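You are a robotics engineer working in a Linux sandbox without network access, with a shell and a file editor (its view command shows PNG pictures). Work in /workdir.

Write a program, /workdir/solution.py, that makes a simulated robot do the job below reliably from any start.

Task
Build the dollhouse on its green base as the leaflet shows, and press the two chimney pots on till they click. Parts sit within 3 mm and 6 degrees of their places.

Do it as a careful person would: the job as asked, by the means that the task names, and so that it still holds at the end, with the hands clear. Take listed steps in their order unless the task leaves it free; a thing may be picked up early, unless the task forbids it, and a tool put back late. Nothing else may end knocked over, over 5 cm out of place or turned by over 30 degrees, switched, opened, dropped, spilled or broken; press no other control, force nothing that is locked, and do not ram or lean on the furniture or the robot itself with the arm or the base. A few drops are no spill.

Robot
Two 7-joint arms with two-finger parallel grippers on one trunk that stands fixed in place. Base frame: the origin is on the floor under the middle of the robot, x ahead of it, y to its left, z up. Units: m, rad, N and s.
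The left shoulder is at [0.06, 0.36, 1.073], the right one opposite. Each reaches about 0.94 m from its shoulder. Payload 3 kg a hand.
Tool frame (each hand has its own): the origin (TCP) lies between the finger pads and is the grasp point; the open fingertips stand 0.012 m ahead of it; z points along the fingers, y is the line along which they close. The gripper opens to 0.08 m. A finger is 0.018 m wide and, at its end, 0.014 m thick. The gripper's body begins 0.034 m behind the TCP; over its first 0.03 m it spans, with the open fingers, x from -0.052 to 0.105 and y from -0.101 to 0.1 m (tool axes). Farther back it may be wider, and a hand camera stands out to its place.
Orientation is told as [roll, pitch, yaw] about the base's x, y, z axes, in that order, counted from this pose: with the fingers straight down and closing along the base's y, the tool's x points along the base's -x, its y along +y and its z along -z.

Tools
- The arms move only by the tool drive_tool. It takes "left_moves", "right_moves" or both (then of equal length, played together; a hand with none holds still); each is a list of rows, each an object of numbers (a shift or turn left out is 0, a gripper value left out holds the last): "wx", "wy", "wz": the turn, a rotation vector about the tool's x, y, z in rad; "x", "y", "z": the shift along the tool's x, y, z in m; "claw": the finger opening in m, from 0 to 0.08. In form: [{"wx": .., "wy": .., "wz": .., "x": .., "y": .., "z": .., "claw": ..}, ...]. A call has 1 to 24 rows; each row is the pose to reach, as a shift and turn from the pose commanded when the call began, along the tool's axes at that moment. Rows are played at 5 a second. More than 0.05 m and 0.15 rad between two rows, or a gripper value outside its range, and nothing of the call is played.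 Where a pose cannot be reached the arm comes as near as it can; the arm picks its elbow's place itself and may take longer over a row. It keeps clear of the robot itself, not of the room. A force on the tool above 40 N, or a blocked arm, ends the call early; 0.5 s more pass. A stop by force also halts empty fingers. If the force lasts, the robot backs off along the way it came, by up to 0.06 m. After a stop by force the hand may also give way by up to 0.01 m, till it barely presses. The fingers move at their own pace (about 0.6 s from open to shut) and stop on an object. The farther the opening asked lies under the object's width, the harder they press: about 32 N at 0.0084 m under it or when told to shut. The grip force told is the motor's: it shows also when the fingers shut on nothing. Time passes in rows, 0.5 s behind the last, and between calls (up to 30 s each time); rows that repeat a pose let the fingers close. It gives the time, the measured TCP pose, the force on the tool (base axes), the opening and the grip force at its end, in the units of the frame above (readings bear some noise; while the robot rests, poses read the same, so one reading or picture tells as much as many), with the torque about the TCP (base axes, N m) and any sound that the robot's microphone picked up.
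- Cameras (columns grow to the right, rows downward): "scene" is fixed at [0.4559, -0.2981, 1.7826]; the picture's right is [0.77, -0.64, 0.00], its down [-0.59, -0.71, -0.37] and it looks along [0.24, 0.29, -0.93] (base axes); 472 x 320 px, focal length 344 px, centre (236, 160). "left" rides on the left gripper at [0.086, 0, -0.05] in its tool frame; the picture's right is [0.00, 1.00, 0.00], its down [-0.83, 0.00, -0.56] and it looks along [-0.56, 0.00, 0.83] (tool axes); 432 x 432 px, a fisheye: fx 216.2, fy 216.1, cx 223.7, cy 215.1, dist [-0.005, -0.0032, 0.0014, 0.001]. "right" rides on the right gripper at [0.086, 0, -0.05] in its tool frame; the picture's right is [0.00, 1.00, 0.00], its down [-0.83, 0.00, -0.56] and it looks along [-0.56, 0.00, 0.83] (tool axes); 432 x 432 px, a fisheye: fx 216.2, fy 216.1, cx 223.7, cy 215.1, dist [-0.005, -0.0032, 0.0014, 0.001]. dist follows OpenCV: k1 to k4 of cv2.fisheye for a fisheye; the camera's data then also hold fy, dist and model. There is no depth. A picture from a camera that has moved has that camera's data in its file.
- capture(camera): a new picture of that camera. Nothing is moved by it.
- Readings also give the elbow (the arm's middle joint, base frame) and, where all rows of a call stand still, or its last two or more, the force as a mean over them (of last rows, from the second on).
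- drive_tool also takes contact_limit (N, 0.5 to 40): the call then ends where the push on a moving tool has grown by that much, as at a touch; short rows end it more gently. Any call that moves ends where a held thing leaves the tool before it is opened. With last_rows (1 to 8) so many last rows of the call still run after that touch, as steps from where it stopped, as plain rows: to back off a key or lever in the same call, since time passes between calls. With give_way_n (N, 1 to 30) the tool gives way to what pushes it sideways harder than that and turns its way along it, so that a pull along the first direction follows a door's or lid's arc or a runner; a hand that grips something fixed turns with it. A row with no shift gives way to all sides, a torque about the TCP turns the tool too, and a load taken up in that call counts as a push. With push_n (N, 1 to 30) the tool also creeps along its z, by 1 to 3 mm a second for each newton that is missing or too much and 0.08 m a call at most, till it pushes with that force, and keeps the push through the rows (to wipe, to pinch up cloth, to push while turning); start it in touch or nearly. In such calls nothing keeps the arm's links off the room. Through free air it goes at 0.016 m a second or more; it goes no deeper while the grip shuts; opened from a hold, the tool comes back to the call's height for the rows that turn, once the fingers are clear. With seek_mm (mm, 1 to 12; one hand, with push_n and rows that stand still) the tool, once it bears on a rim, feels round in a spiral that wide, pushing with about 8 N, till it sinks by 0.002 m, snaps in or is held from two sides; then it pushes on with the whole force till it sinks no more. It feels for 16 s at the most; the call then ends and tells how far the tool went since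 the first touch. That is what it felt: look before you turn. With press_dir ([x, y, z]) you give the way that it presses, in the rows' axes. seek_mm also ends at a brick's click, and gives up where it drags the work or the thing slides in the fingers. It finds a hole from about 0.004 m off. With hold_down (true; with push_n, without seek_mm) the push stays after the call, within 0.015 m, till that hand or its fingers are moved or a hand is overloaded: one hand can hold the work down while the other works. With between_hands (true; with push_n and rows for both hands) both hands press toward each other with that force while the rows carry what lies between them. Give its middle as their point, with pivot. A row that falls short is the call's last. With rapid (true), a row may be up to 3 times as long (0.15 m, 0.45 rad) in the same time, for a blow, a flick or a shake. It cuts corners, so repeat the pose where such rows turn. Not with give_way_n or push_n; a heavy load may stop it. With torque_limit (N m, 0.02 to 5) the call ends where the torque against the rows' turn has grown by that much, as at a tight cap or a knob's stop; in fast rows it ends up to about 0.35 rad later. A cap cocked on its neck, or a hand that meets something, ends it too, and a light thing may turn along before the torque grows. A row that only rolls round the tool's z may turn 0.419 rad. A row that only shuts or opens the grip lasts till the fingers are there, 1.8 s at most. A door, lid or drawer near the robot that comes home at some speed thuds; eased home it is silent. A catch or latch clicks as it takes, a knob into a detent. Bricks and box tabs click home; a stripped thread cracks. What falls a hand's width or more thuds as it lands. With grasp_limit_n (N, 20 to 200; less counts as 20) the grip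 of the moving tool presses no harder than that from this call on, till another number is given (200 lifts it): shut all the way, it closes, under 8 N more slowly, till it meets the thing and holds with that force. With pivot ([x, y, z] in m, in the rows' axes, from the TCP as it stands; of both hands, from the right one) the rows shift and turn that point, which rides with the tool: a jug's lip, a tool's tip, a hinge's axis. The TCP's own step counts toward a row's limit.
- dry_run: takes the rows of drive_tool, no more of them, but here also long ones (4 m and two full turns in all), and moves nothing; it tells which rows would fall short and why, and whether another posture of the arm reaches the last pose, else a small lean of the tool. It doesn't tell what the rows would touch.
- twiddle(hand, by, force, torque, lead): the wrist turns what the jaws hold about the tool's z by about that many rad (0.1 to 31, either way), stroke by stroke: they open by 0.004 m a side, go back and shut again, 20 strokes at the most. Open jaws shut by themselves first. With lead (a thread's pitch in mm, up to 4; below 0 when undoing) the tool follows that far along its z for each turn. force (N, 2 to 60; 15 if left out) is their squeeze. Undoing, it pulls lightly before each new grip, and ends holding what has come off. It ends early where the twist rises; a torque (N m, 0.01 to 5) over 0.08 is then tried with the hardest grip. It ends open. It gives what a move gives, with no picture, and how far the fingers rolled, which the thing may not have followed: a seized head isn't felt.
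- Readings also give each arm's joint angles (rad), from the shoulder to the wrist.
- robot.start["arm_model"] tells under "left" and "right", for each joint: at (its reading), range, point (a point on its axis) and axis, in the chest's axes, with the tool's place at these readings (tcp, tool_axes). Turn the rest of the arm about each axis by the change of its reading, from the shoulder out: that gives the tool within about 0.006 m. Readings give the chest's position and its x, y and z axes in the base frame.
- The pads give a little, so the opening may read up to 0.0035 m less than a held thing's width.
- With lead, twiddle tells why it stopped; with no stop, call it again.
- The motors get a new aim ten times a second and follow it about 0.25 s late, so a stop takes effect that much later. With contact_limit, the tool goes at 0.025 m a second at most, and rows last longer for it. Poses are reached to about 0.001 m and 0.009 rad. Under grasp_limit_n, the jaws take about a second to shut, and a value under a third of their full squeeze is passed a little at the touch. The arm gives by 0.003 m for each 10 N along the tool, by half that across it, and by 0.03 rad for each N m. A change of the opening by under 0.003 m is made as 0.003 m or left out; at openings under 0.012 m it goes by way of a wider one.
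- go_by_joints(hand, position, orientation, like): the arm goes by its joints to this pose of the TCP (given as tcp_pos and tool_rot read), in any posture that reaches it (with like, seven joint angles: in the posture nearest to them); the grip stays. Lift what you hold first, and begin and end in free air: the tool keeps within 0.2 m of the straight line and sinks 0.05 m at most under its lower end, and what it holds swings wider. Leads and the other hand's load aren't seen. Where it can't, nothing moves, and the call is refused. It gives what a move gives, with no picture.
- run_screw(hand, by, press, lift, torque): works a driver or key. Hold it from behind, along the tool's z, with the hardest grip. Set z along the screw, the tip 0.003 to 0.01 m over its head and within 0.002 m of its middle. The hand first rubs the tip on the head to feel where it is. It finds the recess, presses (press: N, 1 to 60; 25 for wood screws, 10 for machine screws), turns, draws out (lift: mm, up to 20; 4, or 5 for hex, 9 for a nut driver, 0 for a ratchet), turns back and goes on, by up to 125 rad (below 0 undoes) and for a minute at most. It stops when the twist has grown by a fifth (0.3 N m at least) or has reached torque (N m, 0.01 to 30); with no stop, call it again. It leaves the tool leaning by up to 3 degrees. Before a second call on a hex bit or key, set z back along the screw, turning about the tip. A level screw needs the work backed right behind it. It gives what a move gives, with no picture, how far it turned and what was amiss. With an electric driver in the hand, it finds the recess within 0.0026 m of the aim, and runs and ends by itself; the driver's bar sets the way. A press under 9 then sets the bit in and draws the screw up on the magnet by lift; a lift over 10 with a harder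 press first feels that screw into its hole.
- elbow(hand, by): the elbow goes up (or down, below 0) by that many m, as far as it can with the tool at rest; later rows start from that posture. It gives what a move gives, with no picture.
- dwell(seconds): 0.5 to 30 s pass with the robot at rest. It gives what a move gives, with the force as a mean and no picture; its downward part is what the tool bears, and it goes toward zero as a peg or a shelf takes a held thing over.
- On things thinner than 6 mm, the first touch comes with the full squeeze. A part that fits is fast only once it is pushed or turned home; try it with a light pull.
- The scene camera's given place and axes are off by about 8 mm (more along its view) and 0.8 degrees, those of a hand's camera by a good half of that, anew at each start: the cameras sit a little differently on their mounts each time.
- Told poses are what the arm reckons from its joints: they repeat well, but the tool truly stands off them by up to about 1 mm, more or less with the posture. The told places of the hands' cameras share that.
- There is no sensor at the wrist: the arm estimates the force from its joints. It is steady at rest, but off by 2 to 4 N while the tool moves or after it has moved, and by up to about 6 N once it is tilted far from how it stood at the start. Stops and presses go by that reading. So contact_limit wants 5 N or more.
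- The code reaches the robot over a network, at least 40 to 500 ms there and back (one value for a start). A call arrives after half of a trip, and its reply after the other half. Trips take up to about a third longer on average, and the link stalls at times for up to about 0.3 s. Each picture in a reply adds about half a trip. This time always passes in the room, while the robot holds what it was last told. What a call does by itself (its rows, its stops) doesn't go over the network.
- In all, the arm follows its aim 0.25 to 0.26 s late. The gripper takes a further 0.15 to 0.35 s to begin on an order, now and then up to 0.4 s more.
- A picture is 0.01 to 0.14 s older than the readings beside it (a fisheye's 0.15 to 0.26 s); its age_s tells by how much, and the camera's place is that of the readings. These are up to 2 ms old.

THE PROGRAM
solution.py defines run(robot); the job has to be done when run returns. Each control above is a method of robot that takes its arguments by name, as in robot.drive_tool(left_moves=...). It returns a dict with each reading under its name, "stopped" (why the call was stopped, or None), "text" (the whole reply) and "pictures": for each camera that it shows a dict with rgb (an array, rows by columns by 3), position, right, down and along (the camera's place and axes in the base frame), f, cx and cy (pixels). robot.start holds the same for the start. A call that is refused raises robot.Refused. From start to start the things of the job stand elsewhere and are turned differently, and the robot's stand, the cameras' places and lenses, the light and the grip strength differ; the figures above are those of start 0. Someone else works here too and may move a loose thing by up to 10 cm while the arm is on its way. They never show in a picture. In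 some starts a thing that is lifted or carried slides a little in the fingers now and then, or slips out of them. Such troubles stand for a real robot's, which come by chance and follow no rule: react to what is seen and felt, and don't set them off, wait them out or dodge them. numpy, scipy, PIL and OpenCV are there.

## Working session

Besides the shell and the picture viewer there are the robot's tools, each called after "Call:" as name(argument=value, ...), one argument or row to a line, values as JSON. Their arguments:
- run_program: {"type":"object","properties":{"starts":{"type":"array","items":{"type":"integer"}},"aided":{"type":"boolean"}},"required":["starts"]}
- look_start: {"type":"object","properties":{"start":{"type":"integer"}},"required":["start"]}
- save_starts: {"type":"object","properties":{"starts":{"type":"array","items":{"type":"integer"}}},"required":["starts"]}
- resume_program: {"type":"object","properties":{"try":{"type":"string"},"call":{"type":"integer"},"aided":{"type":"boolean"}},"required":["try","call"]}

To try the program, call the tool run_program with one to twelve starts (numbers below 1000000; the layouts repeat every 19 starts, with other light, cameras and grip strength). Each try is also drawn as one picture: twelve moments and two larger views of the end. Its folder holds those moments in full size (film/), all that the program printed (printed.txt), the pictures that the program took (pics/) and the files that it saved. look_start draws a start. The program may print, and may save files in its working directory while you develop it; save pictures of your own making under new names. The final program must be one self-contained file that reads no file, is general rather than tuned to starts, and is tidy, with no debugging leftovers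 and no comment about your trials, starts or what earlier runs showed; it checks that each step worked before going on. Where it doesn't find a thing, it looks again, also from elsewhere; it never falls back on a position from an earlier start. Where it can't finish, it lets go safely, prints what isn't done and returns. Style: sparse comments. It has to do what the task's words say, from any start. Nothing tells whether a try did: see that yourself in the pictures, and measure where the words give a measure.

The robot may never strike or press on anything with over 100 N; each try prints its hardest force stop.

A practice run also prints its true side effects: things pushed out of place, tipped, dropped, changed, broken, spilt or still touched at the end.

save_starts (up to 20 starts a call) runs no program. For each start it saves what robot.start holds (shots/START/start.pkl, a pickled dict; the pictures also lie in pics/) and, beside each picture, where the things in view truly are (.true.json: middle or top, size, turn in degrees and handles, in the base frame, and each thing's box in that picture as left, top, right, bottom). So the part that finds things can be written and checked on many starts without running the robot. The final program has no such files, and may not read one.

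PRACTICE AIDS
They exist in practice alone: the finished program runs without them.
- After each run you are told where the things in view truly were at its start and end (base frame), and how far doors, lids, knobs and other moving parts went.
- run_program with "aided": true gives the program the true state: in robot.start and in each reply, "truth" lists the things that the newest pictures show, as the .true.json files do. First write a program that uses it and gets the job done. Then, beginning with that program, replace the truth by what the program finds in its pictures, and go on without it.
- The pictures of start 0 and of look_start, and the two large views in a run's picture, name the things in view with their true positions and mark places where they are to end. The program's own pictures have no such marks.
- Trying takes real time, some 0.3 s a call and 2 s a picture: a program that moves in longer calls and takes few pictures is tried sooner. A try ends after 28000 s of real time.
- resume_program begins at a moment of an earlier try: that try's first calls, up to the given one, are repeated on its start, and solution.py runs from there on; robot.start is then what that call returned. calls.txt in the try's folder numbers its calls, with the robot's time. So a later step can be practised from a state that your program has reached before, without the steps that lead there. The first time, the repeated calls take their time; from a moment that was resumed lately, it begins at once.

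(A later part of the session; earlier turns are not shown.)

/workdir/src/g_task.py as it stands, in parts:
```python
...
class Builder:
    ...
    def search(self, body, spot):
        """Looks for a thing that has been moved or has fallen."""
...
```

Call:
run_program(
  starts=[400,401,402,403,404,405,406,407,408,409,410,411],
  aided=false,
)

```text
start 400: the program ran to its end; ended at 772 s after 382 calls; force stops 0; side effects: none; picture: runs/022_start400/film.png
truly, at the start (base frame, m): house base middle [0.813, -0.012, 0.729], turned -87.0 degrees; staircase middle [0.891, -0.451, 0.764], turned -126.0 degrees; door wall middle [0.825, 0.273, 0.769], turned -86.0 degrees; toy door middle [0.755, 0.37, 0.756], turned -86.0 degrees; toy window middle [0.759, 0.302, 0.746], turned -86.0 degrees; side wall middle [0.619, 0.43, 0.769], turned 3.0 degrees; inner wall middle [0.621, 0.392, 0.769], turned 3.0 degrees; side wall middle [0.623, 0.354, 0.769], turned 3.0 degrees; house floor middle [0.625, -0.004, 0.742], turned -96.0 degrees; window wall middle [0.875, 0.277, 0.769], turned -86.0 degrees; toy window middle [0.764, 0.235, 0.746], turned -86.0 degrees; toy window middle [0.769, 0.167, 0.746], turned -86.0 degrees; side wall middle [0.625, 0.316, 0.769], turned 3.0 degrees; inner wall middle [0.627, 0.278, 0.769], turned 3.0 degrees; side wall middle [0.629, 0.24, 0.769], turned 3.0 degrees; house floor middle [0.83, -0.262, 0.742], turned -87.0 degrees
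truly, at the end (base frame, m): house base middle [0.757, 0.01, 0.729], turned -97.0 degrees; staircase middle [0.752, -0.016, 0.768], turned -96.0 degrees; door wall middle [0.803, 0.005, 0.773], turned -97.0 degrees; toy door middle [0.808, 0.053, 0.776], turned -97.0 degrees; toy window middle [0.81, 0.053, 0.865], turned -96.0 degrees; side wall middle [0.764, 0.101, 0.852], turned -6.0 degrees; inner wall middle [0.754, 0.011, 0.852], turned -6.0 degrees; side wall middle [0.743, -0.08, 0.852], turned -6.0 degrees; house floor middle [0.758, 0.01, 0.812], turned -97.0 degrees; window wall middle [0.804, 0.005, 0.852], turned -96.0 degrees; toy window middle [0.798, -0.042, 0.865], turned -96.0 degrees; toy window middle [0.798, -0.042, 0.786], turned -96.0 degrees; side wall middle [0.764, 0.101, 0.773], turned -7.0 degrees; inner wall middle [0.753, 0.011, 0.773], turned -6.0 degrees; side wall middle [0.743, -0.08, 0.773], turned -6.0 degrees; house floor middle [0.758, 0.01, 0.891], turned -97.0 degrees
The dollhouse is built and both pots have clicked.

start 401: the program ran to its end; ended at 720 s after 387 calls; force stops 0; side effects: none; picture: runs/022_start401/film.png
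truly, at the start (base frame, m): house base middle [0.815, -0.023, 0.729], turned -94.0 degrees; staircase middle [0.849, -0.452, 0.764], turned -90.0 degrees; door wall middle [0.835, 0.303, 0.769], turned -93.0 degrees; toy door middle [0.777, 0.408, 0.756], turned -93.0 degrees; toy window middle [0.773, 0.34, 0.746], turned -93.0 degrees; side wall middle [0.621, 0.402, 0.769], turned 14.0 degrees; inner wall middle [0.631, 0.365, 0.769], turned 14.0 degrees; side wall middle [0.64, 0.328, 0.769], turned 14.0 degrees; house floor middle [0.625, 0.03, 0.742], turned -102.0 degrees; window wall middle [0.885, 0.3, 0.769], turned -93.0 degrees; toy window middle [0.77, 0.272, 0.746], turned -93.0 degrees; toy window middle [0.767, 0.204, 0.746], turned -93.0 degrees; side wall middle [0.649, 0.291, 0.769], turned 14.0 degrees; inner wall middle [0.659, 0.254, 0.769], turned 14.0 degrees; side wall middle [0.668, 0.217, 0.769], turned 14.0 degrees; house floor middle [0.821, -0.259, 0.742], turned -86.0 degrees
truly, at the end (base frame, m): house base middle [0.758, 0.03, 0.729], turned -100.0 degrees; staircase middle [0.752, 0.003, 0.768], turned -99.0 degrees; door wall middle [0.805, 0.022, 0.773], turned -100.0 degrees; toy door middle [0.813, 0.069, 0.776], turned -99.0 degrees; toy window middle [0.813, 0.07, 0.865], turned -99.0 degrees; side wall middle [0.771, 0.12, 0.852], turned -9.0 degrees; inner wall middle [0.756, 0.03, 0.852], turned -10.0 degrees; side wall middle [0.741, -0.06, 0.852], turned -9.0 degrees; house floor middle [0.76, 0.03, 0.812], turned -100.0 degrees; window wall middle [0.805, 0.022, 0.852], turned -99.0 degrees; toy window middle [0.797, -0.025, 0.865], turned -100.0 degrees; toy window middle [0.797, -0.025, 0.786], turned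 -99.0 degrees; side wall middle [0.771, 0.12, 0.773], turned -10.0 degrees; inner wall middle [0.756, 0.03, 0.773], turned -9.0 degrees; side wall middle [0.74, -0.06, 0.773], turned -10.0 degrees; house floor middle [0.759, 0.03, 0.891], turned -100.0 degrees
The dollhouse is built and both pots have clicked.

start 402: the program ran to its end; ended at 742 s after 397 calls; force stops 0; side effects: none; picture: runs/022_start402/film.png
truly, at the start (base frame, m): house base middle [0.804, -0.037, 0.729], turned -91.0 degrees; staircase middle [0.837, -0.437, 0.764], turned -90.0 degrees; door wall middle [0.845, 0.289, 0.769], turned -90.0 degrees; toy door middle [0.782, 0.391, 0.756], turned -90.0 degrees; toy window middle [0.782, 0.323, 0.746], turned -90.0 degrees; side wall middle [0.629, 0.335, 0.769], turned 12.0 degrees; inner wall middle [0.637, 0.298, 0.769], turned 12.0 degrees; side wall middle [0.645, 0.26, 0.769], turned 12.0 degrees; house floor middle [0.618, -0.015, 0.742], turned -97.0 degrees; window wall middle [0.895, 0.289, 0.769], turned -90.0 degrees; toy window middle [0.782, 0.255, 0.746], turned -90.0 degrees; toy window middle [0.782, 0.187, 0.746], turned -90.0 degrees; side wall middle [0.653, 0.223, 0.769], turned 12.0 degrees; inner wall middle [0.661, 0.186, 0.769], turned 12.0 degrees; side wall middle [0.67, 0.149, 0.769], turned 12.0 degrees; house floor middle [0.823, -0.272, 0.742], turned -89.0 degrees
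truly, at the end (base frame, m): house base middle [0.75, 0.016, 0.729], turned -98.0 degrees; staircase middle [0.744, -0.01, 0.768], turned -97.0 degrees; door wall middle [0.796, 0.01, 0.773], turned -98.0 degrees; toy door middle [0.803, 0.058, 0.776], turned -98.0 degrees; toy window middle [0.803, 0.058, 0.865], turned -97.0 degrees; side wall middle [0.759, 0.107, 0.852], turned -7.0 degrees; inner wall middle [0.747, 0.017, 0.852], turned -7.0 degrees; side wall middle [0.735, -0.073, 0.852], turned -7.0 degrees; house floor middle [0.751, 0.016, 0.812], turned -98.0 degrees; window wall middle [0.797, 0.01, 0.852], turned -97.0 degrees; toy window middle [0.79, -0.037, 0.865], turned -97.0 degrees; toy window middle [0.79, -0.037, 0.786], turned -98.0 degrees; side wall middle [0.759, 0.107, 0.773], turned -8.0 degrees; inner wall middle [0.747, 0.017, 0.773], turned -7.0 degrees; side wall middle [0.735, -0.074, 0.773], turned -7.0 degrees; house floor middle [0.751, 0.017, 0.891], turned -98.0 degrees
The dollhouse is built and both pots have clicked.

start 403: the program ran to its end; ended at 679 s after 285 calls; force stops 0; side effects: house wall02 on the floor; picture: runs/022_start403/film.png
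truly, at the start (base frame, m): house base middle [0.84, -0.014, 0.729], turned -93.0 degrees; staircase middle [0.946, -0.457, 0.764], turned -126.0 degrees; door wall middle [0.845, 0.294, 0.769], turned -72.0 degrees; toy door middle [0.755, 0.372, 0.756], turned -72.0 degrees; toy window middle [0.775, 0.307, 0.746], turned -72.0 degrees; side wall middle [0.642, 0.393, 0.769], turned -3.0 degrees; inner wall middle [0.64, 0.355, 0.769], turned -3.0 degrees; side wall middle [0.638, 0.317, 0.769], turned -3.0 degrees; house floor middle [0.646, 0.021, 0.742], turned -94.0 degrees; window wall middle [0.893, 0.309, 0.769], turned -72.0 degrees; toy window middle [0.796, 0.243, 0.746], turned -72.0 degrees; toy window middle [0.816, 0.178, 0.746], turned -72.0 degrees; side wall middle [0.636, 0.28, 0.769], turned -3.0 degrees; inner wall middle [0.635, 0.242, 0.769], turned -3.0 degrees; side wall middle [0.633, 0.204, 0.769], turned -3.0 degrees; house floor middle [0.833, -0.258, 0.742], turned -92.0 degrees
truly, at the end (base frame, m): house base middle [0.772, 0.019, 0.729], turned -96.0 degrees; staircase middle [0.768, -0.007, 0.768], turned -95.0 degrees; door wall middle [0.819, 0.015, 0.773], turned -96.0 degrees; toy window middle [0.823, 0.063, 0.865], turned -96.0 degrees; side wall middle [0.642, 0.393, 0.769], turned -3.0 degrees; inner wall middle [0.641, 0.364, 0.769], turned -3.0 degrees; house floor middle [0.773, 0.019, 0.812], turned -96.0 degrees; window wall middle [0.818, 0.014, 0.852], turned -96.0 degrees; toy window middle [0.814, -0.034, 0.865], turned -96.0 degrees; side wall middle [0.778, 0.11, 0.773], turned -6.0 degrees; inner wall middle [0.769, 0.02, 0.773], turned -6.0 degrees; side wall middle [0.76, -0.071, 0.773], turned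 -6.0 degrees; house floor middle [0.833, -0.258, 0.742], turned -92.0 degrees; house roof middle [0.649, -0.242, 0.767], turned -98.0 degrees; chimney pot middle [0.704, -0.41, 0.732], turned -69.0 degrees; chimney pot middle [0.845, -0.398, 0.732], turned -69.0 degrees
Stopped: the side wall is not to be found. Not done: side wall, side wall, inner wall, floor, roof, chimney pot, chimney pot

start 404: the program ran to its end; ended at 581 s after 304 calls; force stops 0; side effects: none; picture: runs/022_start404/film.png
truly, at the start (base frame, m): house base middle [0.809, 0.001, 0.729], turned -93.0 degrees; staircase middle [0.839, -0.427, 0.764], turned -81.0 degrees; door wall middle [0.878, 0.273, 0.769], turned -92.0 degrees; toy door middle [0.818, 0.377, 0.756], turned -92.0 degrees; toy window middle [0.816, 0.309, 0.746], turned -92.0 degrees; side wall middle [0.695, 0.373, 0.769], turned -16.0 degrees; inner wall middle [0.684, 0.337, 0.769], turned -16.0 degrees; side wall middle [0.674, 0.3, 0.769], turned -16.0 degrees; house floor middle [0.647, -0.026, 0.742], turned -80.0 degrees; window wall middle [0.928, 0.272, 0.769], turned -92.0 degrees; toy window middle [0.814, 0.241, 0.746], turned -92.0 degrees; toy window middle [0.812, 0.173, 0.746], turned -92.0 degrees; side wall middle [0.663, 0.264, 0.769], turned -16.0 degrees; inner wall middle [0.653, 0.227, 0.769], turned -16.0 degrees; side wall middle [0.642, 0.191, 0.769], turned -16.0 degrees; house floor middle [0.829, -0.264, 0.742], turned -98.0 degrees
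truly, at the end (base frame, m): house base middle [0.789, 0.018, 0.729], turned -94.0 degrees; staircase middle [0.786, -0.008, 0.768], turned -93.0 degrees; door wall middle [0.836, 0.015, 0.773], turned -94.0 degrees; toy door middle [0.84, 0.063, 0.776], turned -94.0 degrees; toy window middle [0.839, 0.064, 0.865], turned -94.0 degrees; side wall middle [0.793, 0.109, 0.852], turned -4.0 degrees; inner wall middle [0.787, 0.018, 0.852], turned -4.0 degrees; side wall middle [0.781, -0.072, 0.852], turned -3.0 degrees; house floor middle [0.791, 0.018, 0.812], turned -94.0 degrees; window wall middle [0.837, 0.016, 0.852], turned -94.0 degrees; toy window middle [0.833, -0.032, 0.865], turned -94.0 degrees; toy window middle [0.834, -0.032, 0.786], turned -94.0 degrees; side wall middle [0.792, 0.109, 0.773], turned -4.0 degrees; inner wall middle [0.786, 0.018, 0.773], turned -3.0 degrees; side wall middle [0.78, -0.072, 0.773], turned -3.0 degrees; house floor middle [0.83, -0.265, 0.742], turned -98.0 degrees
Stopped: it found no way there; nothing moved. Not done: floor, roof, chimney pot, chimney pot

start 405: the program ran to its end; ended at 454 s after 186 calls; force stops 0; side effects: none; picture: runs/022_start405/film.png
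truly, at the start (base frame, m): house base middle [0.828, -0.022, 0.729], turned -96.0 degrees; staircase middle [0.845, -0.43, 0.764], turned -98.0 degrees; door wall middle [0.839, 0.283, 0.769], turned -96.0 degrees; toy door middle [0.787, 0.391, 0.756], turned -96.0 degrees; toy window middle [0.78, 0.324, 0.746], turned -96.0 degrees; side wall middle [0.636, 0.367, 0.769], turned 1.0 degrees; inner wall middle [0.636, 0.329, 0.769], turned 1.0 degrees; side wall middle [0.636, 0.291, 0.769], turned 1.0 degrees; house floor middle [0.645, -0.002, 0.742], turned -100.0 degrees; window wall middle [0.889, 0.279, 0.769], turned -96.0 degrees; toy window middle [0.773, 0.256, 0.746], turned -96.0 degrees; toy window middle [0.767, 0.188, 0.746], turned -96.0 degrees; side wall middle [0.637, 0.253, 0.769], turned 1.0 degrees; inner wall middle [0.637, 0.215, 0.769], turned 1.0 degrees; side wall middle [0.638, 0.177, 0.769], turned 1.0 degrees; house floor middle [0.826, -0.273, 0.742], turned -90.0 degrees
truly, at the end (base frame, m): house base middle [0.779, 0.027, 0.729], turned -100.0 degrees; staircase middle [0.772, 0.001, 0.768], turned -99.0 degrees; door wall middle [0.825, 0.019, 0.773], turned -100.0 degrees; toy door middle [0.833, 0.066, 0.776], turned -100.0 degrees; toy window middle [0.78, 0.324, 0.746], turned -96.0 degrees; side wall middle [0.636, 0.367, 0.769], turned 1.0 degrees; inner wall middle [0.636, 0.329, 0.769], turned 1.0 degrees; side wall middle [0.636, 0.291, 0.769], turned 1.0 degrees; house floor middle [0.645, -0.001, 0.742], turned -100.0 degrees; window wall middle [0.889, 0.279, 0.769], turned -96.0 degrees; toy window middle [0.773, 0.256, 0.746], turned -96.0 degrees; toy window middle [0.816, -0.029, 0.786], turned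 -100.0 degrees; side wall middle [0.792, 0.117, 0.773], turned -10.0 degrees; inner wall middle [0.775, 0.028, 0.773], turned -10.0 degrees; side wall middle [0.76, -0.062, 0.773], turned -10.0 degrees; house floor middle [0.826, -0.273, 0.742], turned -90.0 degrees
Stopped: it found no way there; nothing moved. Not done: floor, window wall, window, window, side wall, side wall, inner wall, floor, roof, chimney pot, chimney pot

start 406: the program ran to its end; ended at 604 s after 316 calls; force stops 0; side effects: none; picture: runs/022_start406/film.png
truly, at the start (base frame, m): house base middle [0.814, -0.003, 0.729], turned -99.0 degrees; staircase middle [0.855, -0.4, 0.764], turned -89.0 degrees; door wall middle [0.849, 0.293, 0.769], turned -89.0 degrees; toy door middle [0.784, 0.394, 0.756], turned -89.0 degrees; toy window middle [0.786, 0.326, 0.746], turned -89.0 degrees; side wall middle [0.624, 0.407, 0.769], turned 16.0 degrees; inner wall middle [0.634, 0.37, 0.769], turned 16.0 degrees; side wall middle [0.645, 0.334, 0.769], turned 16.0 degrees; house floor middle [0.63, 0.041, 0.742], turned -89.0 degrees; window wall middle [0.899, 0.294, 0.769], turned -89.0 degrees; toy window middle [0.787, 0.258, 0.746], turned -89.0 degrees; toy window middle [0.788, 0.19, 0.746], turned -89.0 degrees; side wall middle [0.655, 0.297, 0.769], turned 16.0 degrees; inner wall middle [0.666, 0.261, 0.769], turned 16.0 degrees; side wall middle [0.676, 0.224, 0.769], turned 16.0 degrees; house floor middle [0.813, -0.239, 0.742], turned -90.0 degrees
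truly, at the end (base frame, m): house base middle [0.767, 0.033, 0.729], turned -96.0 degrees; staircase middle [0.762, 0.006, 0.768], turned -95.0 degrees; door wall middle [0.814, 0.027, 0.773], turned -96.0 degrees; toy door middle [0.818, 0.075, 0.776], turned -96.0 degrees; toy window middle [0.819, 0.075, 0.865], turned -96.0 degrees; side wall middle [0.774, 0.123, 0.852], turned -6.0 degrees; inner wall middle [0.765, 0.033, 0.852], turned -6.0 degrees; side wall middle [0.755, -0.058, 0.852], turned -6.0 degrees; house floor middle [0.768, 0.032, 0.813], turned -96.0 degrees; window wall middle [0.814, 0.027, 0.852], turned -96.0 degrees; toy window middle [0.809, -0.021, 0.865], turned -96.0 degrees; toy window middle [0.809, -0.02, 0.786], turned -96.0 degrees; side wall middle [0.774, 0.123, 0.773], turned -6.0 degrees; inner wall middle [0.764, 0.033, 0.773], turned -6.0 degrees; side wall middle [0.754, -0.058, 0.773], turned -6.0 degrees; house floor middle [0.814, -0.238, 0.742], turned -90.0 degrees
Stopped: it found no way there; nothing moved. Not done: floor, roof, chimney pot, chimney pot

start 407: the program ran to its end; ended at 634 s after 328 calls; force stops 0; side effects: none; picture: runs/022_start407/film.png
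truly, at the start (base frame, m): house base middle [0.812, -0.003, 0.729], turned -93.0 degrees; staircase middle [0.84, -0.41, 0.764], turned -99.0 degrees; door wall middle [0.839, 0.31, 0.769], turned -89.0 degrees; toy door middle [0.775, 0.412, 0.756], turned -89.0 degrees; toy window middle [0.776, 0.344, 0.746], turned -89.0 degrees; side wall middle [0.626, 0.346, 0.769], turned -1.0 degrees; inner wall middle [0.625, 0.308, 0.769], turned -1.0 degrees; side wall middle [0.625, 0.27, 0.769], turned -1.0 degrees; house floor middle [0.652, 0.003, 0.742], turned -81.0 degrees; window wall middle [0.889, 0.311, 0.769], turned -89.0 degrees; toy window middle [0.777, 0.276, 0.746], turned -89.0 degrees; toy window middle [0.778, 0.208, 0.746], turned -89.0 degrees; side wall middle [0.624, 0.232, 0.769], turned -1.0 degrees; inner wall middle [0.624, 0.194, 0.769], turned -1.0 degrees; side wall middle [0.623, 0.156, 0.769], turned -1.0 degrees; house floor middle [0.83, -0.259, 0.742], turned -95.0 degrees
truly, at the end (base frame, m): house base middle [0.776, 0.047, 0.729], turned -85.0 degrees; staircase middle [0.777, 0.02, 0.768], turned -84.0 degrees; door wall middle [0.823, 0.052, 0.773], turned -85.0 degrees; toy door middle [0.819, 0.1, 0.776], turned -85.0 degrees; toy window middle [0.82, 0.101, 0.865], turned -85.0 degrees; side wall middle [0.766, 0.138, 0.852], turned 6.0 degrees; inner wall middle [0.774, 0.048, 0.852], turned 5.0 degrees; side wall middle [0.783, -0.043, 0.852], turned 5.0 degrees; house floor middle [0.778, 0.048, 0.813], turned -85.0 degrees; window wall middle [0.824, 0.052, 0.852], turned -85.0 degrees; toy window middle [0.828, 0.005, 0.865], turned -85.0 degrees; toy window middle [0.828, 0.004, 0.786], turned -84.0 degrees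; side wall middle [0.765, 0.138, 0.773], turned 5.0 degrees; inner wall middle [0.774, 0.047, 0.773], turned 6.0 degrees; side wall middle [0.782, -0.044, 0.773], turned 6.0 degrees; house floor middle [0.83, -0.259, 0.742], turned -95.0 degrees
Stopped: the right hand cannot reach its place. Not done: floor, roof, chimney pot, chimney pot

start 408: the program ran to its end; ended at 399 s after 189 calls; force stops 0; side effects: none; picture: runs/022_start408/film.png
truly, at the start (base frame, m): house base middle [0.849, -0.018, 0.729], turned -92.0 degrees; staircase middle [0.883, -0.455, 0.764], turned -66.0 degrees; door wall middle [0.838, 0.287, 0.769], turned -101.0 degrees; toy door middle [0.796, 0.4, 0.756], turned -101.0 degrees; toy window middle [0.783, 0.333, 0.746], turned -101.0 degrees; side wall middle [0.64, 0.429, 0.769], turned -4.0 degrees; inner wall middle [0.637, 0.391, 0.769], turned -4.0 degrees; side wall middle [0.634, 0.353, 0.769], turned -4.0 degrees; house floor middle [0.628, 0.042, 0.742], turned -79.0 degrees; window wall middle [0.887, 0.277, 0.769], turned -101.0 degrees; toy window middle [0.769, 0.266, 0.746], turned -101.0 degrees; toy window middle [0.756, 0.199, 0.746], turned -101.0 degrees; side wall middle [0.631, 0.315, 0.769], turned -4.0 degrees; inner wall middle [0.628, 0.277, 0.769], turned -4.0 degrees; side wall middle [0.625, 0.24, 0.769], turned -4.0 degrees; house floor middle [0.832, -0.25, 0.742], turned -89.0 degrees
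truly, at the end (base frame, m): house base middle [0.778, 0.029, 0.729], turned -96.0 degrees; staircase middle [0.774, 0.003, 0.768], turned -96.0 degrees; door wall middle [0.824, 0.024, 0.773], turned -96.0 degrees; toy door middle [0.829, 0.072, 0.776], turned -96.0 degrees; toy window middle [0.783, 0.333, 0.746], turned -101.0 degrees; side wall middle [0.64, 0.428, 0.769], turned -5.0 degrees; inner wall middle [0.637, 0.39, 0.769], turned -5.0 degrees; side wall middle [0.634, 0.352, 0.769], turned -5.0 degrees; house floor middle [0.628, 0.04, 0.742], turned -80.0 degrees; window wall middle [0.887, 0.277, 0.769], turned -101.0 degrees; toy window middle [0.769, 0.266, 0.746], turned -101.0 degrees; toy window middle [0.82, -0.024, 0.786], turned -96.0 degrees; side wall middle [0.784, 0.12, 0.773], turned -6.0 degrees; inner wall middle [0.775, 0.029, 0.773], turned -6.0 degrees; side wall middle [0.766, -0.061, 0.773], turned -6.0 degrees; house floor middle [0.832, -0.25, 0.742], turned -89.0 degrees
Stopped: it found no way there; nothing moved. Not done: floor, window wall, window, window, side wall, side wall, inner wall, floor, roof, chimney pot, chimney pot

start 409: the program ran to its end; ended at 757 s after 398 calls; force stops 0; side effects: none; picture: runs/022_start409/film.png
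truly, at the start (base frame, m): house base middle [0.819, -0.011, 0.729], turned -80.0 degrees; staircase middle [0.857, -0.408, 0.764], turned -77.0 degrees; door wall middle [0.832, 0.278, 0.769], turned -87.0 degrees; toy door middle [0.763, 0.376, 0.756], turned -87.0 degrees; toy window middle [0.767, 0.308, 0.746], turned -87.0 degrees; side wall middle [0.621, 0.404, 0.769], turned 0.0 degrees; inner wall middle [0.621, 0.366, 0.769], turned 0.0 degrees; side wall middle [0.621, 0.328, 0.769], turned 0.0 degrees; house floor middle [0.624, -0.034, 0.742], turned -96.0 degrees; window wall middle [0.882, 0.281, 0.769], turned -87.0 degrees; toy window middle [0.771, 0.24, 0.746], turned -87.0 degrees; toy window middle [0.775, 0.173, 0.746], turned -87.0 degrees; side wall middle [0.62, 0.29, 0.769], turned 0.0 degrees; inner wall middle [0.62, 0.252, 0.769], turned 0.0 degrees; side wall middle [0.62, 0.214, 0.769], turned 0.0 degrees; house floor middle [0.852, -0.248, 0.742], turned -89.0 degrees
truly, at the end (base frame, m): house base middle [0.756, 0.017, 0.729], turned -95.0 degrees; staircase middle [0.752, -0.009, 0.768], turned -96.0 degrees; door wall middle [0.803, 0.014, 0.773], turned -95.0 degrees; toy door middle [0.806, 0.062, 0.776], turned -95.0 degrees; toy window middle [0.806, 0.062, 0.865], turned -95.0 degrees; side wall middle [0.761, 0.109, 0.852], turned -5.0 degrees; inner wall middle [0.753, 0.018, 0.852], turned -5.0 degrees; side wall middle [0.745, -0.073, 0.852], turned -5.0 degrees; house floor middle [0.757, 0.018, 0.812], turned -95.0 degrees; window wall middle [0.803, 0.014, 0.852], turned -95.0 degrees; toy window middle [0.798, -0.034, 0.865], turned -95.0 degrees; toy window middle [0.799, -0.034, 0.786], turned -94.0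 degrees; side wall middle [0.76, 0.108, 0.773], turned -4.0 degrees; inner wall middle [0.753, 0.018, 0.773], turned -4.0 degrees; side wall middle [0.745, -0.073, 0.773], turned -4.0 degrees; house floor middle [0.757, 0.018, 0.891], turned -95.0 degrees
The dollhouse is built and both pots have clicked.

start 410: the program ran to its end; ended at 386 s after 187 calls; force stops 0; side effects: none; picture: runs/022_start410/film.png
truly, at the start (base frame, m): house base middle [0.839, -0.026, 0.729], turned -81.0 degrees; staircase middle [0.844, -0.451, 0.764], turned -92.0 degrees; door wall middle [0.82, 0.289, 0.769], turned -90.0 degrees; toy door middle [0.758, 0.392, 0.756], turned -90.0 degrees; toy window middle [0.758, 0.324, 0.746], turned -90.0 degrees; side wall middle [0.629, 0.414, 0.769], turned 9.0 degrees; inner wall middle [0.635, 0.376, 0.769], turned 9.0 degrees; side wall middle [0.641, 0.339, 0.769], turned 9.0 degrees; house floor middle [0.65, 0.001, 0.742], turned -96.0 degrees; window wall middle [0.87, 0.289, 0.769], turned -90.0 degrees; toy window middle [0.757, 0.256, 0.746], turned -90.0 degrees; toy window middle [0.757, 0.188, 0.746], turned -90.0 degrees; side wall middle [0.648, 0.301, 0.769], turned 9.0 degrees; inner wall middle [0.654, 0.264, 0.769], turned 9.0 degrees; side wall middle [0.66, 0.226, 0.769], turned 9.0 degrees; house floor middle [0.83, -0.278, 0.742], turned -91.0 degrees
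truly, at the end (base frame, m): house base middle [0.779, 0.026, 0.729], turned -98.0 degrees; staircase middle [0.774, 0.0, 0.768], turned -97.0 degrees; door wall middle [0.826, 0.02, 0.773], turned -98.0 degrees; toy door middle [0.832, 0.067, 0.776], turned -98.0 degrees; toy window middle [0.758, 0.324, 0.746], turned -90.0 degrees; side wall middle [0.629, 0.414, 0.769], turned 9.0 degrees; inner wall middle [0.635, 0.376, 0.769], turned 9.0 degrees; side wall middle [0.641, 0.339, 0.769], turned 9.0 degrees; house floor middle [0.651, 0.0, 0.742], turned -97.0 degrees; window wall middle [0.87, 0.289, 0.769], turned -90.0 degrees; toy window middle [0.757, 0.256, 0.746], turned -90.0 degrees; toy window middle [0.82, -0.028, 0.786], turned -98.0 degrees; side wall middle [0.789, 0.117, 0.773], turned -8.0 degrees; inner wall middle [0.776, 0.027, 0.773], turned -8.0 degrees; side wall middle [0.764, -0.063, 0.773], turned -7.0 degrees; house floor middle [0.83, -0.278, 0.742], turned -91.0 degrees
Stopped: the right hand cannot reach its place. Not done: floor, window wall, window, window, side wall, side wall, inner wall, floor, roof, chimney pot, chimney pot

start 411: the program ran to its end; ended at 263 s after 105 calls; force stops 0; side effects: none; picture: runs/022_start411/film.png
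truly, at the start (base frame, m): house base middle [0.835, -0.024, 0.729], turned -92.0 degrees; staircase middle [0.86, -0.435, 0.764], turned -101.0 degrees; door wall middle [0.819, 0.284, 0.769], turned -88.0 degrees; toy door middle [0.752, 0.383, 0.756], turned -88.0 degrees; toy window middle [0.755, 0.315, 0.746], turned -88.0 degrees; side wall middle [0.629, 0.379, 0.769], turned 4.0 degrees; inner wall middle [0.632, 0.341, 0.769], turned 4.0 degrees; side wall middle [0.634, 0.303, 0.769], turned 4.0 degrees; house floor middle [0.663, 0.008, 0.742], turned -91.0 degrees; window wall middle [0.869, 0.285, 0.769], turned -88.0 degrees; toy window middle [0.757, 0.247, 0.746], turned -88.0 degrees; toy window middle [0.759, 0.179, 0.746], turned -88.0 degrees; side wall middle [0.637, 0.265, 0.769], turned 4.0 degrees; inner wall middle [0.64, 0.228, 0.769], turned 4.0 degrees; side wall middle [0.643, 0.19, 0.769], turned 4.0 degrees; house floor middle [0.819, -0.27, 0.742], turned -102.0 degrees
truly, at the end (base frame, m): house base middle [0.792, 0.024, 0.729], turned -92.0 degrees; staircase middle [0.789, -0.003, 0.768], turned -92.0 degrees; door wall middle [0.801, 0.176, 0.756], turned -90.0 degrees; toy door middle [0.752, 0.383, 0.756], turned -88.0 degrees; toy window middle [0.755, 0.315, 0.746], turned -88.0 degrees; side wall middle [0.629, 0.379, 0.769], turned 4.0 degrees; inner wall middle [0.632, 0.341, 0.769], turned 4.0 degrees; side wall middle [0.634, 0.303, 0.769], turned 4.0 degrees; house floor middle [0.663, 0.008, 0.742], turned -91.0 degrees; window wall middle [0.869, 0.285, 0.769], turned -88.0 degrees; toy window middle [0.757, 0.248, 0.746], turned -88.0 degrees; toy window middle [0.759, 0.179, 0.746], turned -87.0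 degrees; side wall middle [0.637, 0.265, 0.769], turned 4.0 degrees; inner wall middle [0.64, 0.228, 0.769], turned 4.0 degrees; side wall middle [0.643, 0.19, 0.769], turned 4.0 degrees; house floor middle [0.819, -0.27, 0.742], turned -102.0 degrees
Stopped: the hands cannot meet over the door wall. Not done: door wall, door, window, side wall, side wall, inner wall, floor, window wall, window, window, side wall, side wall, inner wall, floor, roof, chimney pot, chimney pot
```

```bash
cd /workdir; cat > dev/odd.sh <<'E'
#!/bin/bash
for d in /workdir/runs/$1*; do echo "== $(basename $d) steps $(grep -c '####' $d/log.txt)"; grep -E "SLID|STOP|END|DROP|found|TEXT|SHORT|UNWIND|MISS|TOUCH|RECHECK|track|HANDOVER|dry|JOINTS" $d/log.txt | grep -v "heard: snap" | sed -E 's/ see [a-z ]+ [0-9.]+\/[0-9]+ \[[^]]*\]//; s/stopped in //; s/^ *[0-9]+ //; s/  +/ /g; s/ \(1 is at the shoulder\)//' | cut -c1-${2:-170} | head -${3:-12}; done
E
dev/odd.sh 022_start40[0-24-9] 150 7; dev/odd.sh 022_start410 150 8; dev/odd.sh 022_start411 190 22;  dev/odd.sh 022_start403 150 12
```

```text
== 022_start400 steps 18
== 022_start401 steps 18
c198 v65 held 0.24/299 [0.2 0.4 0.3|1 4 -7] SLID 0.71/288 [-5.8 0.3 16.8|1 -4 -9]
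== 022_start402 steps 18
c47 v19 STOP row 7 (right hand): touch [ 2.5 -1. -1.1]
c272 v87 held 0.42/81 [-1.1 0.1 0.9|-3 -2 1] SLID 0.70/83 [-4.2 0.4 13.7|-0 11 0]
== 022_start404 steps 15
c295 v92 SHORT right hand : row 15 (row 15: the arm is stretched; short by 0.009 m and 0.0 rad)
c296 v92 SHORT right hand : row 1 (row 1: the arm is stretched; short by 0.028 m and 0.0 rad)
c296 v92 UNWIND [0.449, 1.157, 0.234, 0.503, -0.14, 1.447, -0.953]
c296 v92 END Refused('it found no way there; nothing moved')
c300 v92 STOP row 24 (right hand): touch [-1.6 -1.7 3.2]
== 022_start405 steps 8
c173 v56 SHORT right hand : row 9 (row 9: the arm is stretched; short by 0.011 m and 0.0 rad)
c174 v56 SHORT right hand : row 2 (row 2: the arm is stretched; short by 0.038 m and 0.0 rad)
c174 v56 UNWIND [0.489, 1.258, 0.286, 0.438, -0.272, 1.457, -0.782]
c176 v56 SHORT right hand : row 13 (row 13: the arm is stretched; short by 0.018 m and 0.035 rad)
c177 v56 SHORT right hand : row 2 (row 2: the arm is stretched; short by 0.028 m and 0.0 rad)
c177 v56 UNWIND [0.346, 1.309, 0.908, 0.442, -0.86, 1.553, -0.747]
c177 v56 END Refused('it found no way there; nothing moved')
== 022_start406 steps 15
c240 v76 held 0.32/83 [0.2 0.8 0.0|-2 0 4] SLID 0.73/87 [-1.1 1.0 18.6|0 16 7]
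c251 v80 STOP row 6 (left hand): touch [ 1.1 -1.9 0.7]
c290 v93 held 0.39/85 [-3.1 0.7 0.6|-5 -8 5] SLID 0.75/89 [-3.0 1.2 11.8|2 -9 2]
c307 v97 SHORT right hand : row 15 (row 15: the arm is stretched; short by 0.01 m and 0.0 rad)
c308 v97 SHORT right hand : row 1 (row 1: the arm is stretched; short by 0.027 m and 0.0 rad)
c308 v97 UNWIND [0.499, 1.171, 0.234, 0.461, -0.211, 1.52, -0.864]
c308 v97 END Refused('it found no way there; nothing moved')
== 022_start407 steps 15
c160 v53 STOP row 7 (left hand): touch [ 1.1 -2.2 -0.4]
c311 v99 SHORT right hand : row 3 (row 3: joint 4 at its end; short by 0.016 m and 0.0 rad)
c312 v99 SHORT right hand : row 3 (row 3: joint 4 at its end; short by 0.006 m and 0.0 rad)
c312 v99 TOUCH on the way down
c313 v99 SHORT right hand : row 4 (row 4: the arm is stretched; short by 0.012 m and 0.0 rad)
c314 v99 SHORT right hand : row 1 (row 1: the arm is stretched; short by 0.019 m and 0.0 rad)
c314 v99 UNWIND [0.438, 1.18, 0.421, 0.471, -0.309, 1.491, -1.049]
== 022_start408 steps 8
c60 v23 RECHECK 0.67 [-0.0 0.3 -0.6|6 -1 7]
c179 v58 SHORT right hand : row 9 (row 9: the arm is stretched; short by 0.007 m and 0.017 rad)
c180 v58 SHORT right hand : row 2 (row 2: the arm is stretched; short by 0.028 m and 0.0 rad)
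c180 v58 UNWIND [0.49, 1.236, 0.279, 0.456, -0.26, 1.468, -0.867]
c180 v58 END Refused('it found no way there; nothing moved')
c185 v58 STOP row 2 (right hand): touch [ 0.8 -1.5 -0.5]
== 022_start409 steps 18
c43 v17 STOP row 7 (right hand): touch [ 0.4 -1.3 -3.6]
c175 v56 STOP row 8 (left hand): touch [-2.3 -0.4 0.7]
== 022_start410 steps 8
c171 v55 SHORT right hand : row 9 (row 9: the arm is stretched; short by 0.01 m and 0.0 rad)
c172 v55 SHORT right hand : row 2 (row 2: the arm is stretched; short by 0.028 m and 0.0 rad)
c172 v55 UNWIND [0.52, 1.178, 0.119, 0.548, -0.106, 1.422, -0.853]
c174 v55 SHORT right hand : row 13 (row 13: the arm is stretched; short by 0.011 m and 0.017 rad)
c175 v55 SHORT right hand : row 2 (row 2: the arm is stretched; short by 0.038 m and 0.0 rad)
c175 v55 UNWIND [0.724, 1.262, -0.635, 0.483, 0.613, 1.485, -1.016]
c177 v55 SHORT right hand : row 13 (row 13: the arm is stretched; short by 0.011 m and 0.017 rad)
c178 v55 SHORT right hand : row 2 (row 2: the arm is stretched; short by 0.038 m and 0.0 rad)
== 022_start411 steps 2
c57 v22 RECHECK 0.64 [0.1 0.3 -0.8|7 1 10]
c66 v24 STOP row 10 (left hand): the held thing left the tool [-1. -0.6 -0.3]
c66 v24 TEXT heard: thud
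c66 v24 DROP 10 door wall hand [0.834 0.083 0.91 ] rest [0.819 0.284 0.768]
c77 v28 track door wall 0.80 [0.801 0.176 0.755] up [0.03 0.9 0.44]
c84 v30 HANDOVER to right cost 7.5 [-0.08 0. 0.008] [0.5 0. 0.87]
c85 v30 dry left left hand would fall short: row 16, 17, 18 (row 16: joint 7 at its end; short by 0.0 m and 1.082 rad; another posture of the ar
c85 v30 dry left left hand would fall short: row 16, 17 (row 16: joint 7 at its end; short by 0.002 m and 0.855 rad; another posture of the arm 
c85 v30 dry left left hand would fall short: row 16, 17, 18 (row 16: joint 7 at its end; short by 0.0 m and 1.03 rad; another posture of the arm
c85 v30 dry left left hand would fall short: row 16, 17 (row 16: joint 2, 7 at its end; short by 0.001 m and 1.152 rad; another posture of the a
c85 v30 dry left left hand would fall short: row 16, 17, 18 (row 16: joint 2, 7 at its end; short by 0.001 m and 1.204 rad; another posture of t
c85 v30 dry left left hand would fall short: row 16 (row 16: joint 5, 6 at its end; short by 0.002 m and 0.052 rad; another posture of the arm r
c85 v30 dry left left hand would fall short: row 16, 17, 18 (row 16: joint 7 at its end; short by 0.0 m and 1.134 rad; another posture of the ar
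c85 v30 dry left left hand would fall short: row 15, 16, 17 (row 15: joint 7 at its end; short by 0.0 m and 1.257 rad; another posture of the ar
c85 v30 dry left left hand would fall short: row 16, 17, 18 (row 16: joint 7 at its end; short by 0.0 m and 1.065 rad; another posture of the ar
c85 v30 dry left left hand would fall short: row 16, 17 (row 16: joint 7 at its end; short by 0.0 m and 1.134 rad; another posture of the arm re
c85 v30 dry left left hand would fall short: row 15 (row 15: joint 7 at its end; short by 0.001 m and 0.75 rad; another posture of the arm reach
c85 v30 dry left left hand would fall short: row 16 (row 16: joint 7 at its end; short by 0.001 m and 0.908 rad; another posture of the arm reac
c85 v30 END Trouble('the hands cannot meet over the door wall')
c88 v30 STOP row 2 (left hand): touch [-0.9 -0.6 1.1]
== 022_start403 steps 12
c261 v82 STOP row 4 (left hand): the held thing left the tool [-1.8 1.1 1.9]
c261 v82 DROP 18 side wall hand [0.622 0.318 0.931] rest [0.638 0.318 0.769]
c262 v82 TEXT heard: thud
c271 v86 track side wall 0.34 [0.522 0.365 0.731] up [-0.94 0.19 0.27]
c281 v90 track side wall 0.26 [0.673 0.5 0.728] up [-0.96 -0.11 0.27]
c281 v90 END Trouble('the side wall is not to be found')
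```

```bash
cd /workdir; python - <<'E'
import glob,re,collections,numpy as np
R=collections.defaultdict(list)
for f in sorted(glob.glob('runs/01[79]_start*/log.txt')+glob.glob('runs/022_start*/log.txt')):
    name=None; first=False
    for l in open(f):
        m=re.search(r'== (\w+( wall)?)',l)
        if m: name=m[1]; first=True
        if 'held' in l and 'see' in l:
            v=[float(x) for x in re.findall(r'\[(\S+) (\S+) (\S+)\|',l)[-1]]
            if first: R[name].append(np.hypot(v[0],v[2])); first=False; last=v
            elif abs(v[2]-last[2])>2.5: print('late',f[5:17],name,v,last); last=v
for k,v in R.items(): print(k,len(v),'median %.1f'%np.median(v),np.sort(v)[::-1][:9].round(1))
E
grep -h "==" runs/017_start97/log.txt | tail -1; sed -n 258,263p runs/022_start403/calls.txt | tr '\n' ' '; sed -n 62,67p runs/022_start411/calls.txt | tr '\n' ' '; grep -A8 "DROP" runs/022_start411/log.txt | tail -3; grep -A3 "== door wall" runs/022_start411/log.txt | tail -4; python dev/rec.py 022_start411 s1 c0,0,432,340 25 26 27 28 29 30
```

```text
late 019_start211 side wall [-1.8, 0.3, 4.6] [-0.4, 0.4, 0.2]
late 019_start211 side wall [-2.1, 0.4, 7.3] [-1.8, 0.3, 4.6]
late 019_start211 side wall [-0.6, 0.4, -1.3] [-2.1, 0.4, 7.3]
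staircase 27 median 1.2 [4.  3.1 3.  2.2 2.1 2.1 2.1 1.9 1.6]
door wall 25 median 0.4 [10.9  1.4  1.1  1.1  0.9  0.9  0.9  0.9  0.7]
door 25 median 0.6 [3.  1.1 0.9 0.9 0.8 0.8 0.8 0.8 0.8]
window 77 median 1.2 [5.  4.7 3.6 2.8 2.6 2.6 2.5 2.5 2.5]
side wall 87 median 0.8 [18.6 14.5 14.3  2.3  2.1  2.   1.6  1.5  1.5]
inner wall 42 median 0.6 [12.2  1.6  1.2  1.2  1.2  1.1  1.1  1.   1. ]
floor 36 median 0.8 [5.2 1.6 1.3 1.3 1.3 1.2 1.2 1.2 1.1]
window wall 20 median 0.7 [17.8  1.8  1.2  1.1  1.   0.9  0.9  0.9  0.8]
roof 15 median 0.9 [4.3 1.6 1.4 1.2 1.2 1.  0.9 0.9 0.7]
chimney 26 median 0.8 [1.7 1.7 1.5 1.4 1.2 1.2 1.1 1.1 1. ]
   61 c29 v13 == staircase lean 25 room 15.2
258 580.9 s capture 259 583.3 s drive_tool 260 585.2 s drive_tool 261 586.8 s drive_tool 262 588.9 s drive_tool 263 592.1 s drive_tool 62 172.3 s drive_tool 63 172.6 s capture 64 175.3 s drive_tool 65 177.1 s drive_tool 66 180.3 s drive_tool 67 182.4 s drive_tool   207 c77 v28   track door wall 0.80 [0.801 0.176 0.755] up [0.03 0.9  0.44]
  207 c77 v28 == door wall left lean 4 cost 26.5
  220 c79 v29 see door wall 0.80/286 [0.5 0.2 0.6|4 -2 -2]
  207 c77 v28 == door wall left lean 4 cost 26.5
  220 c79 v29 see door wall 0.80/286 [0.5 0.2 0.6|4 -2 -2]
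  226 c82 v30 see door wall 0.75/378 [0.2 0.4 0.1|5 2 2]
  229 c83 v30   grip 59.3 [0.2 0.5 -0.1|-4 9 -0]
```

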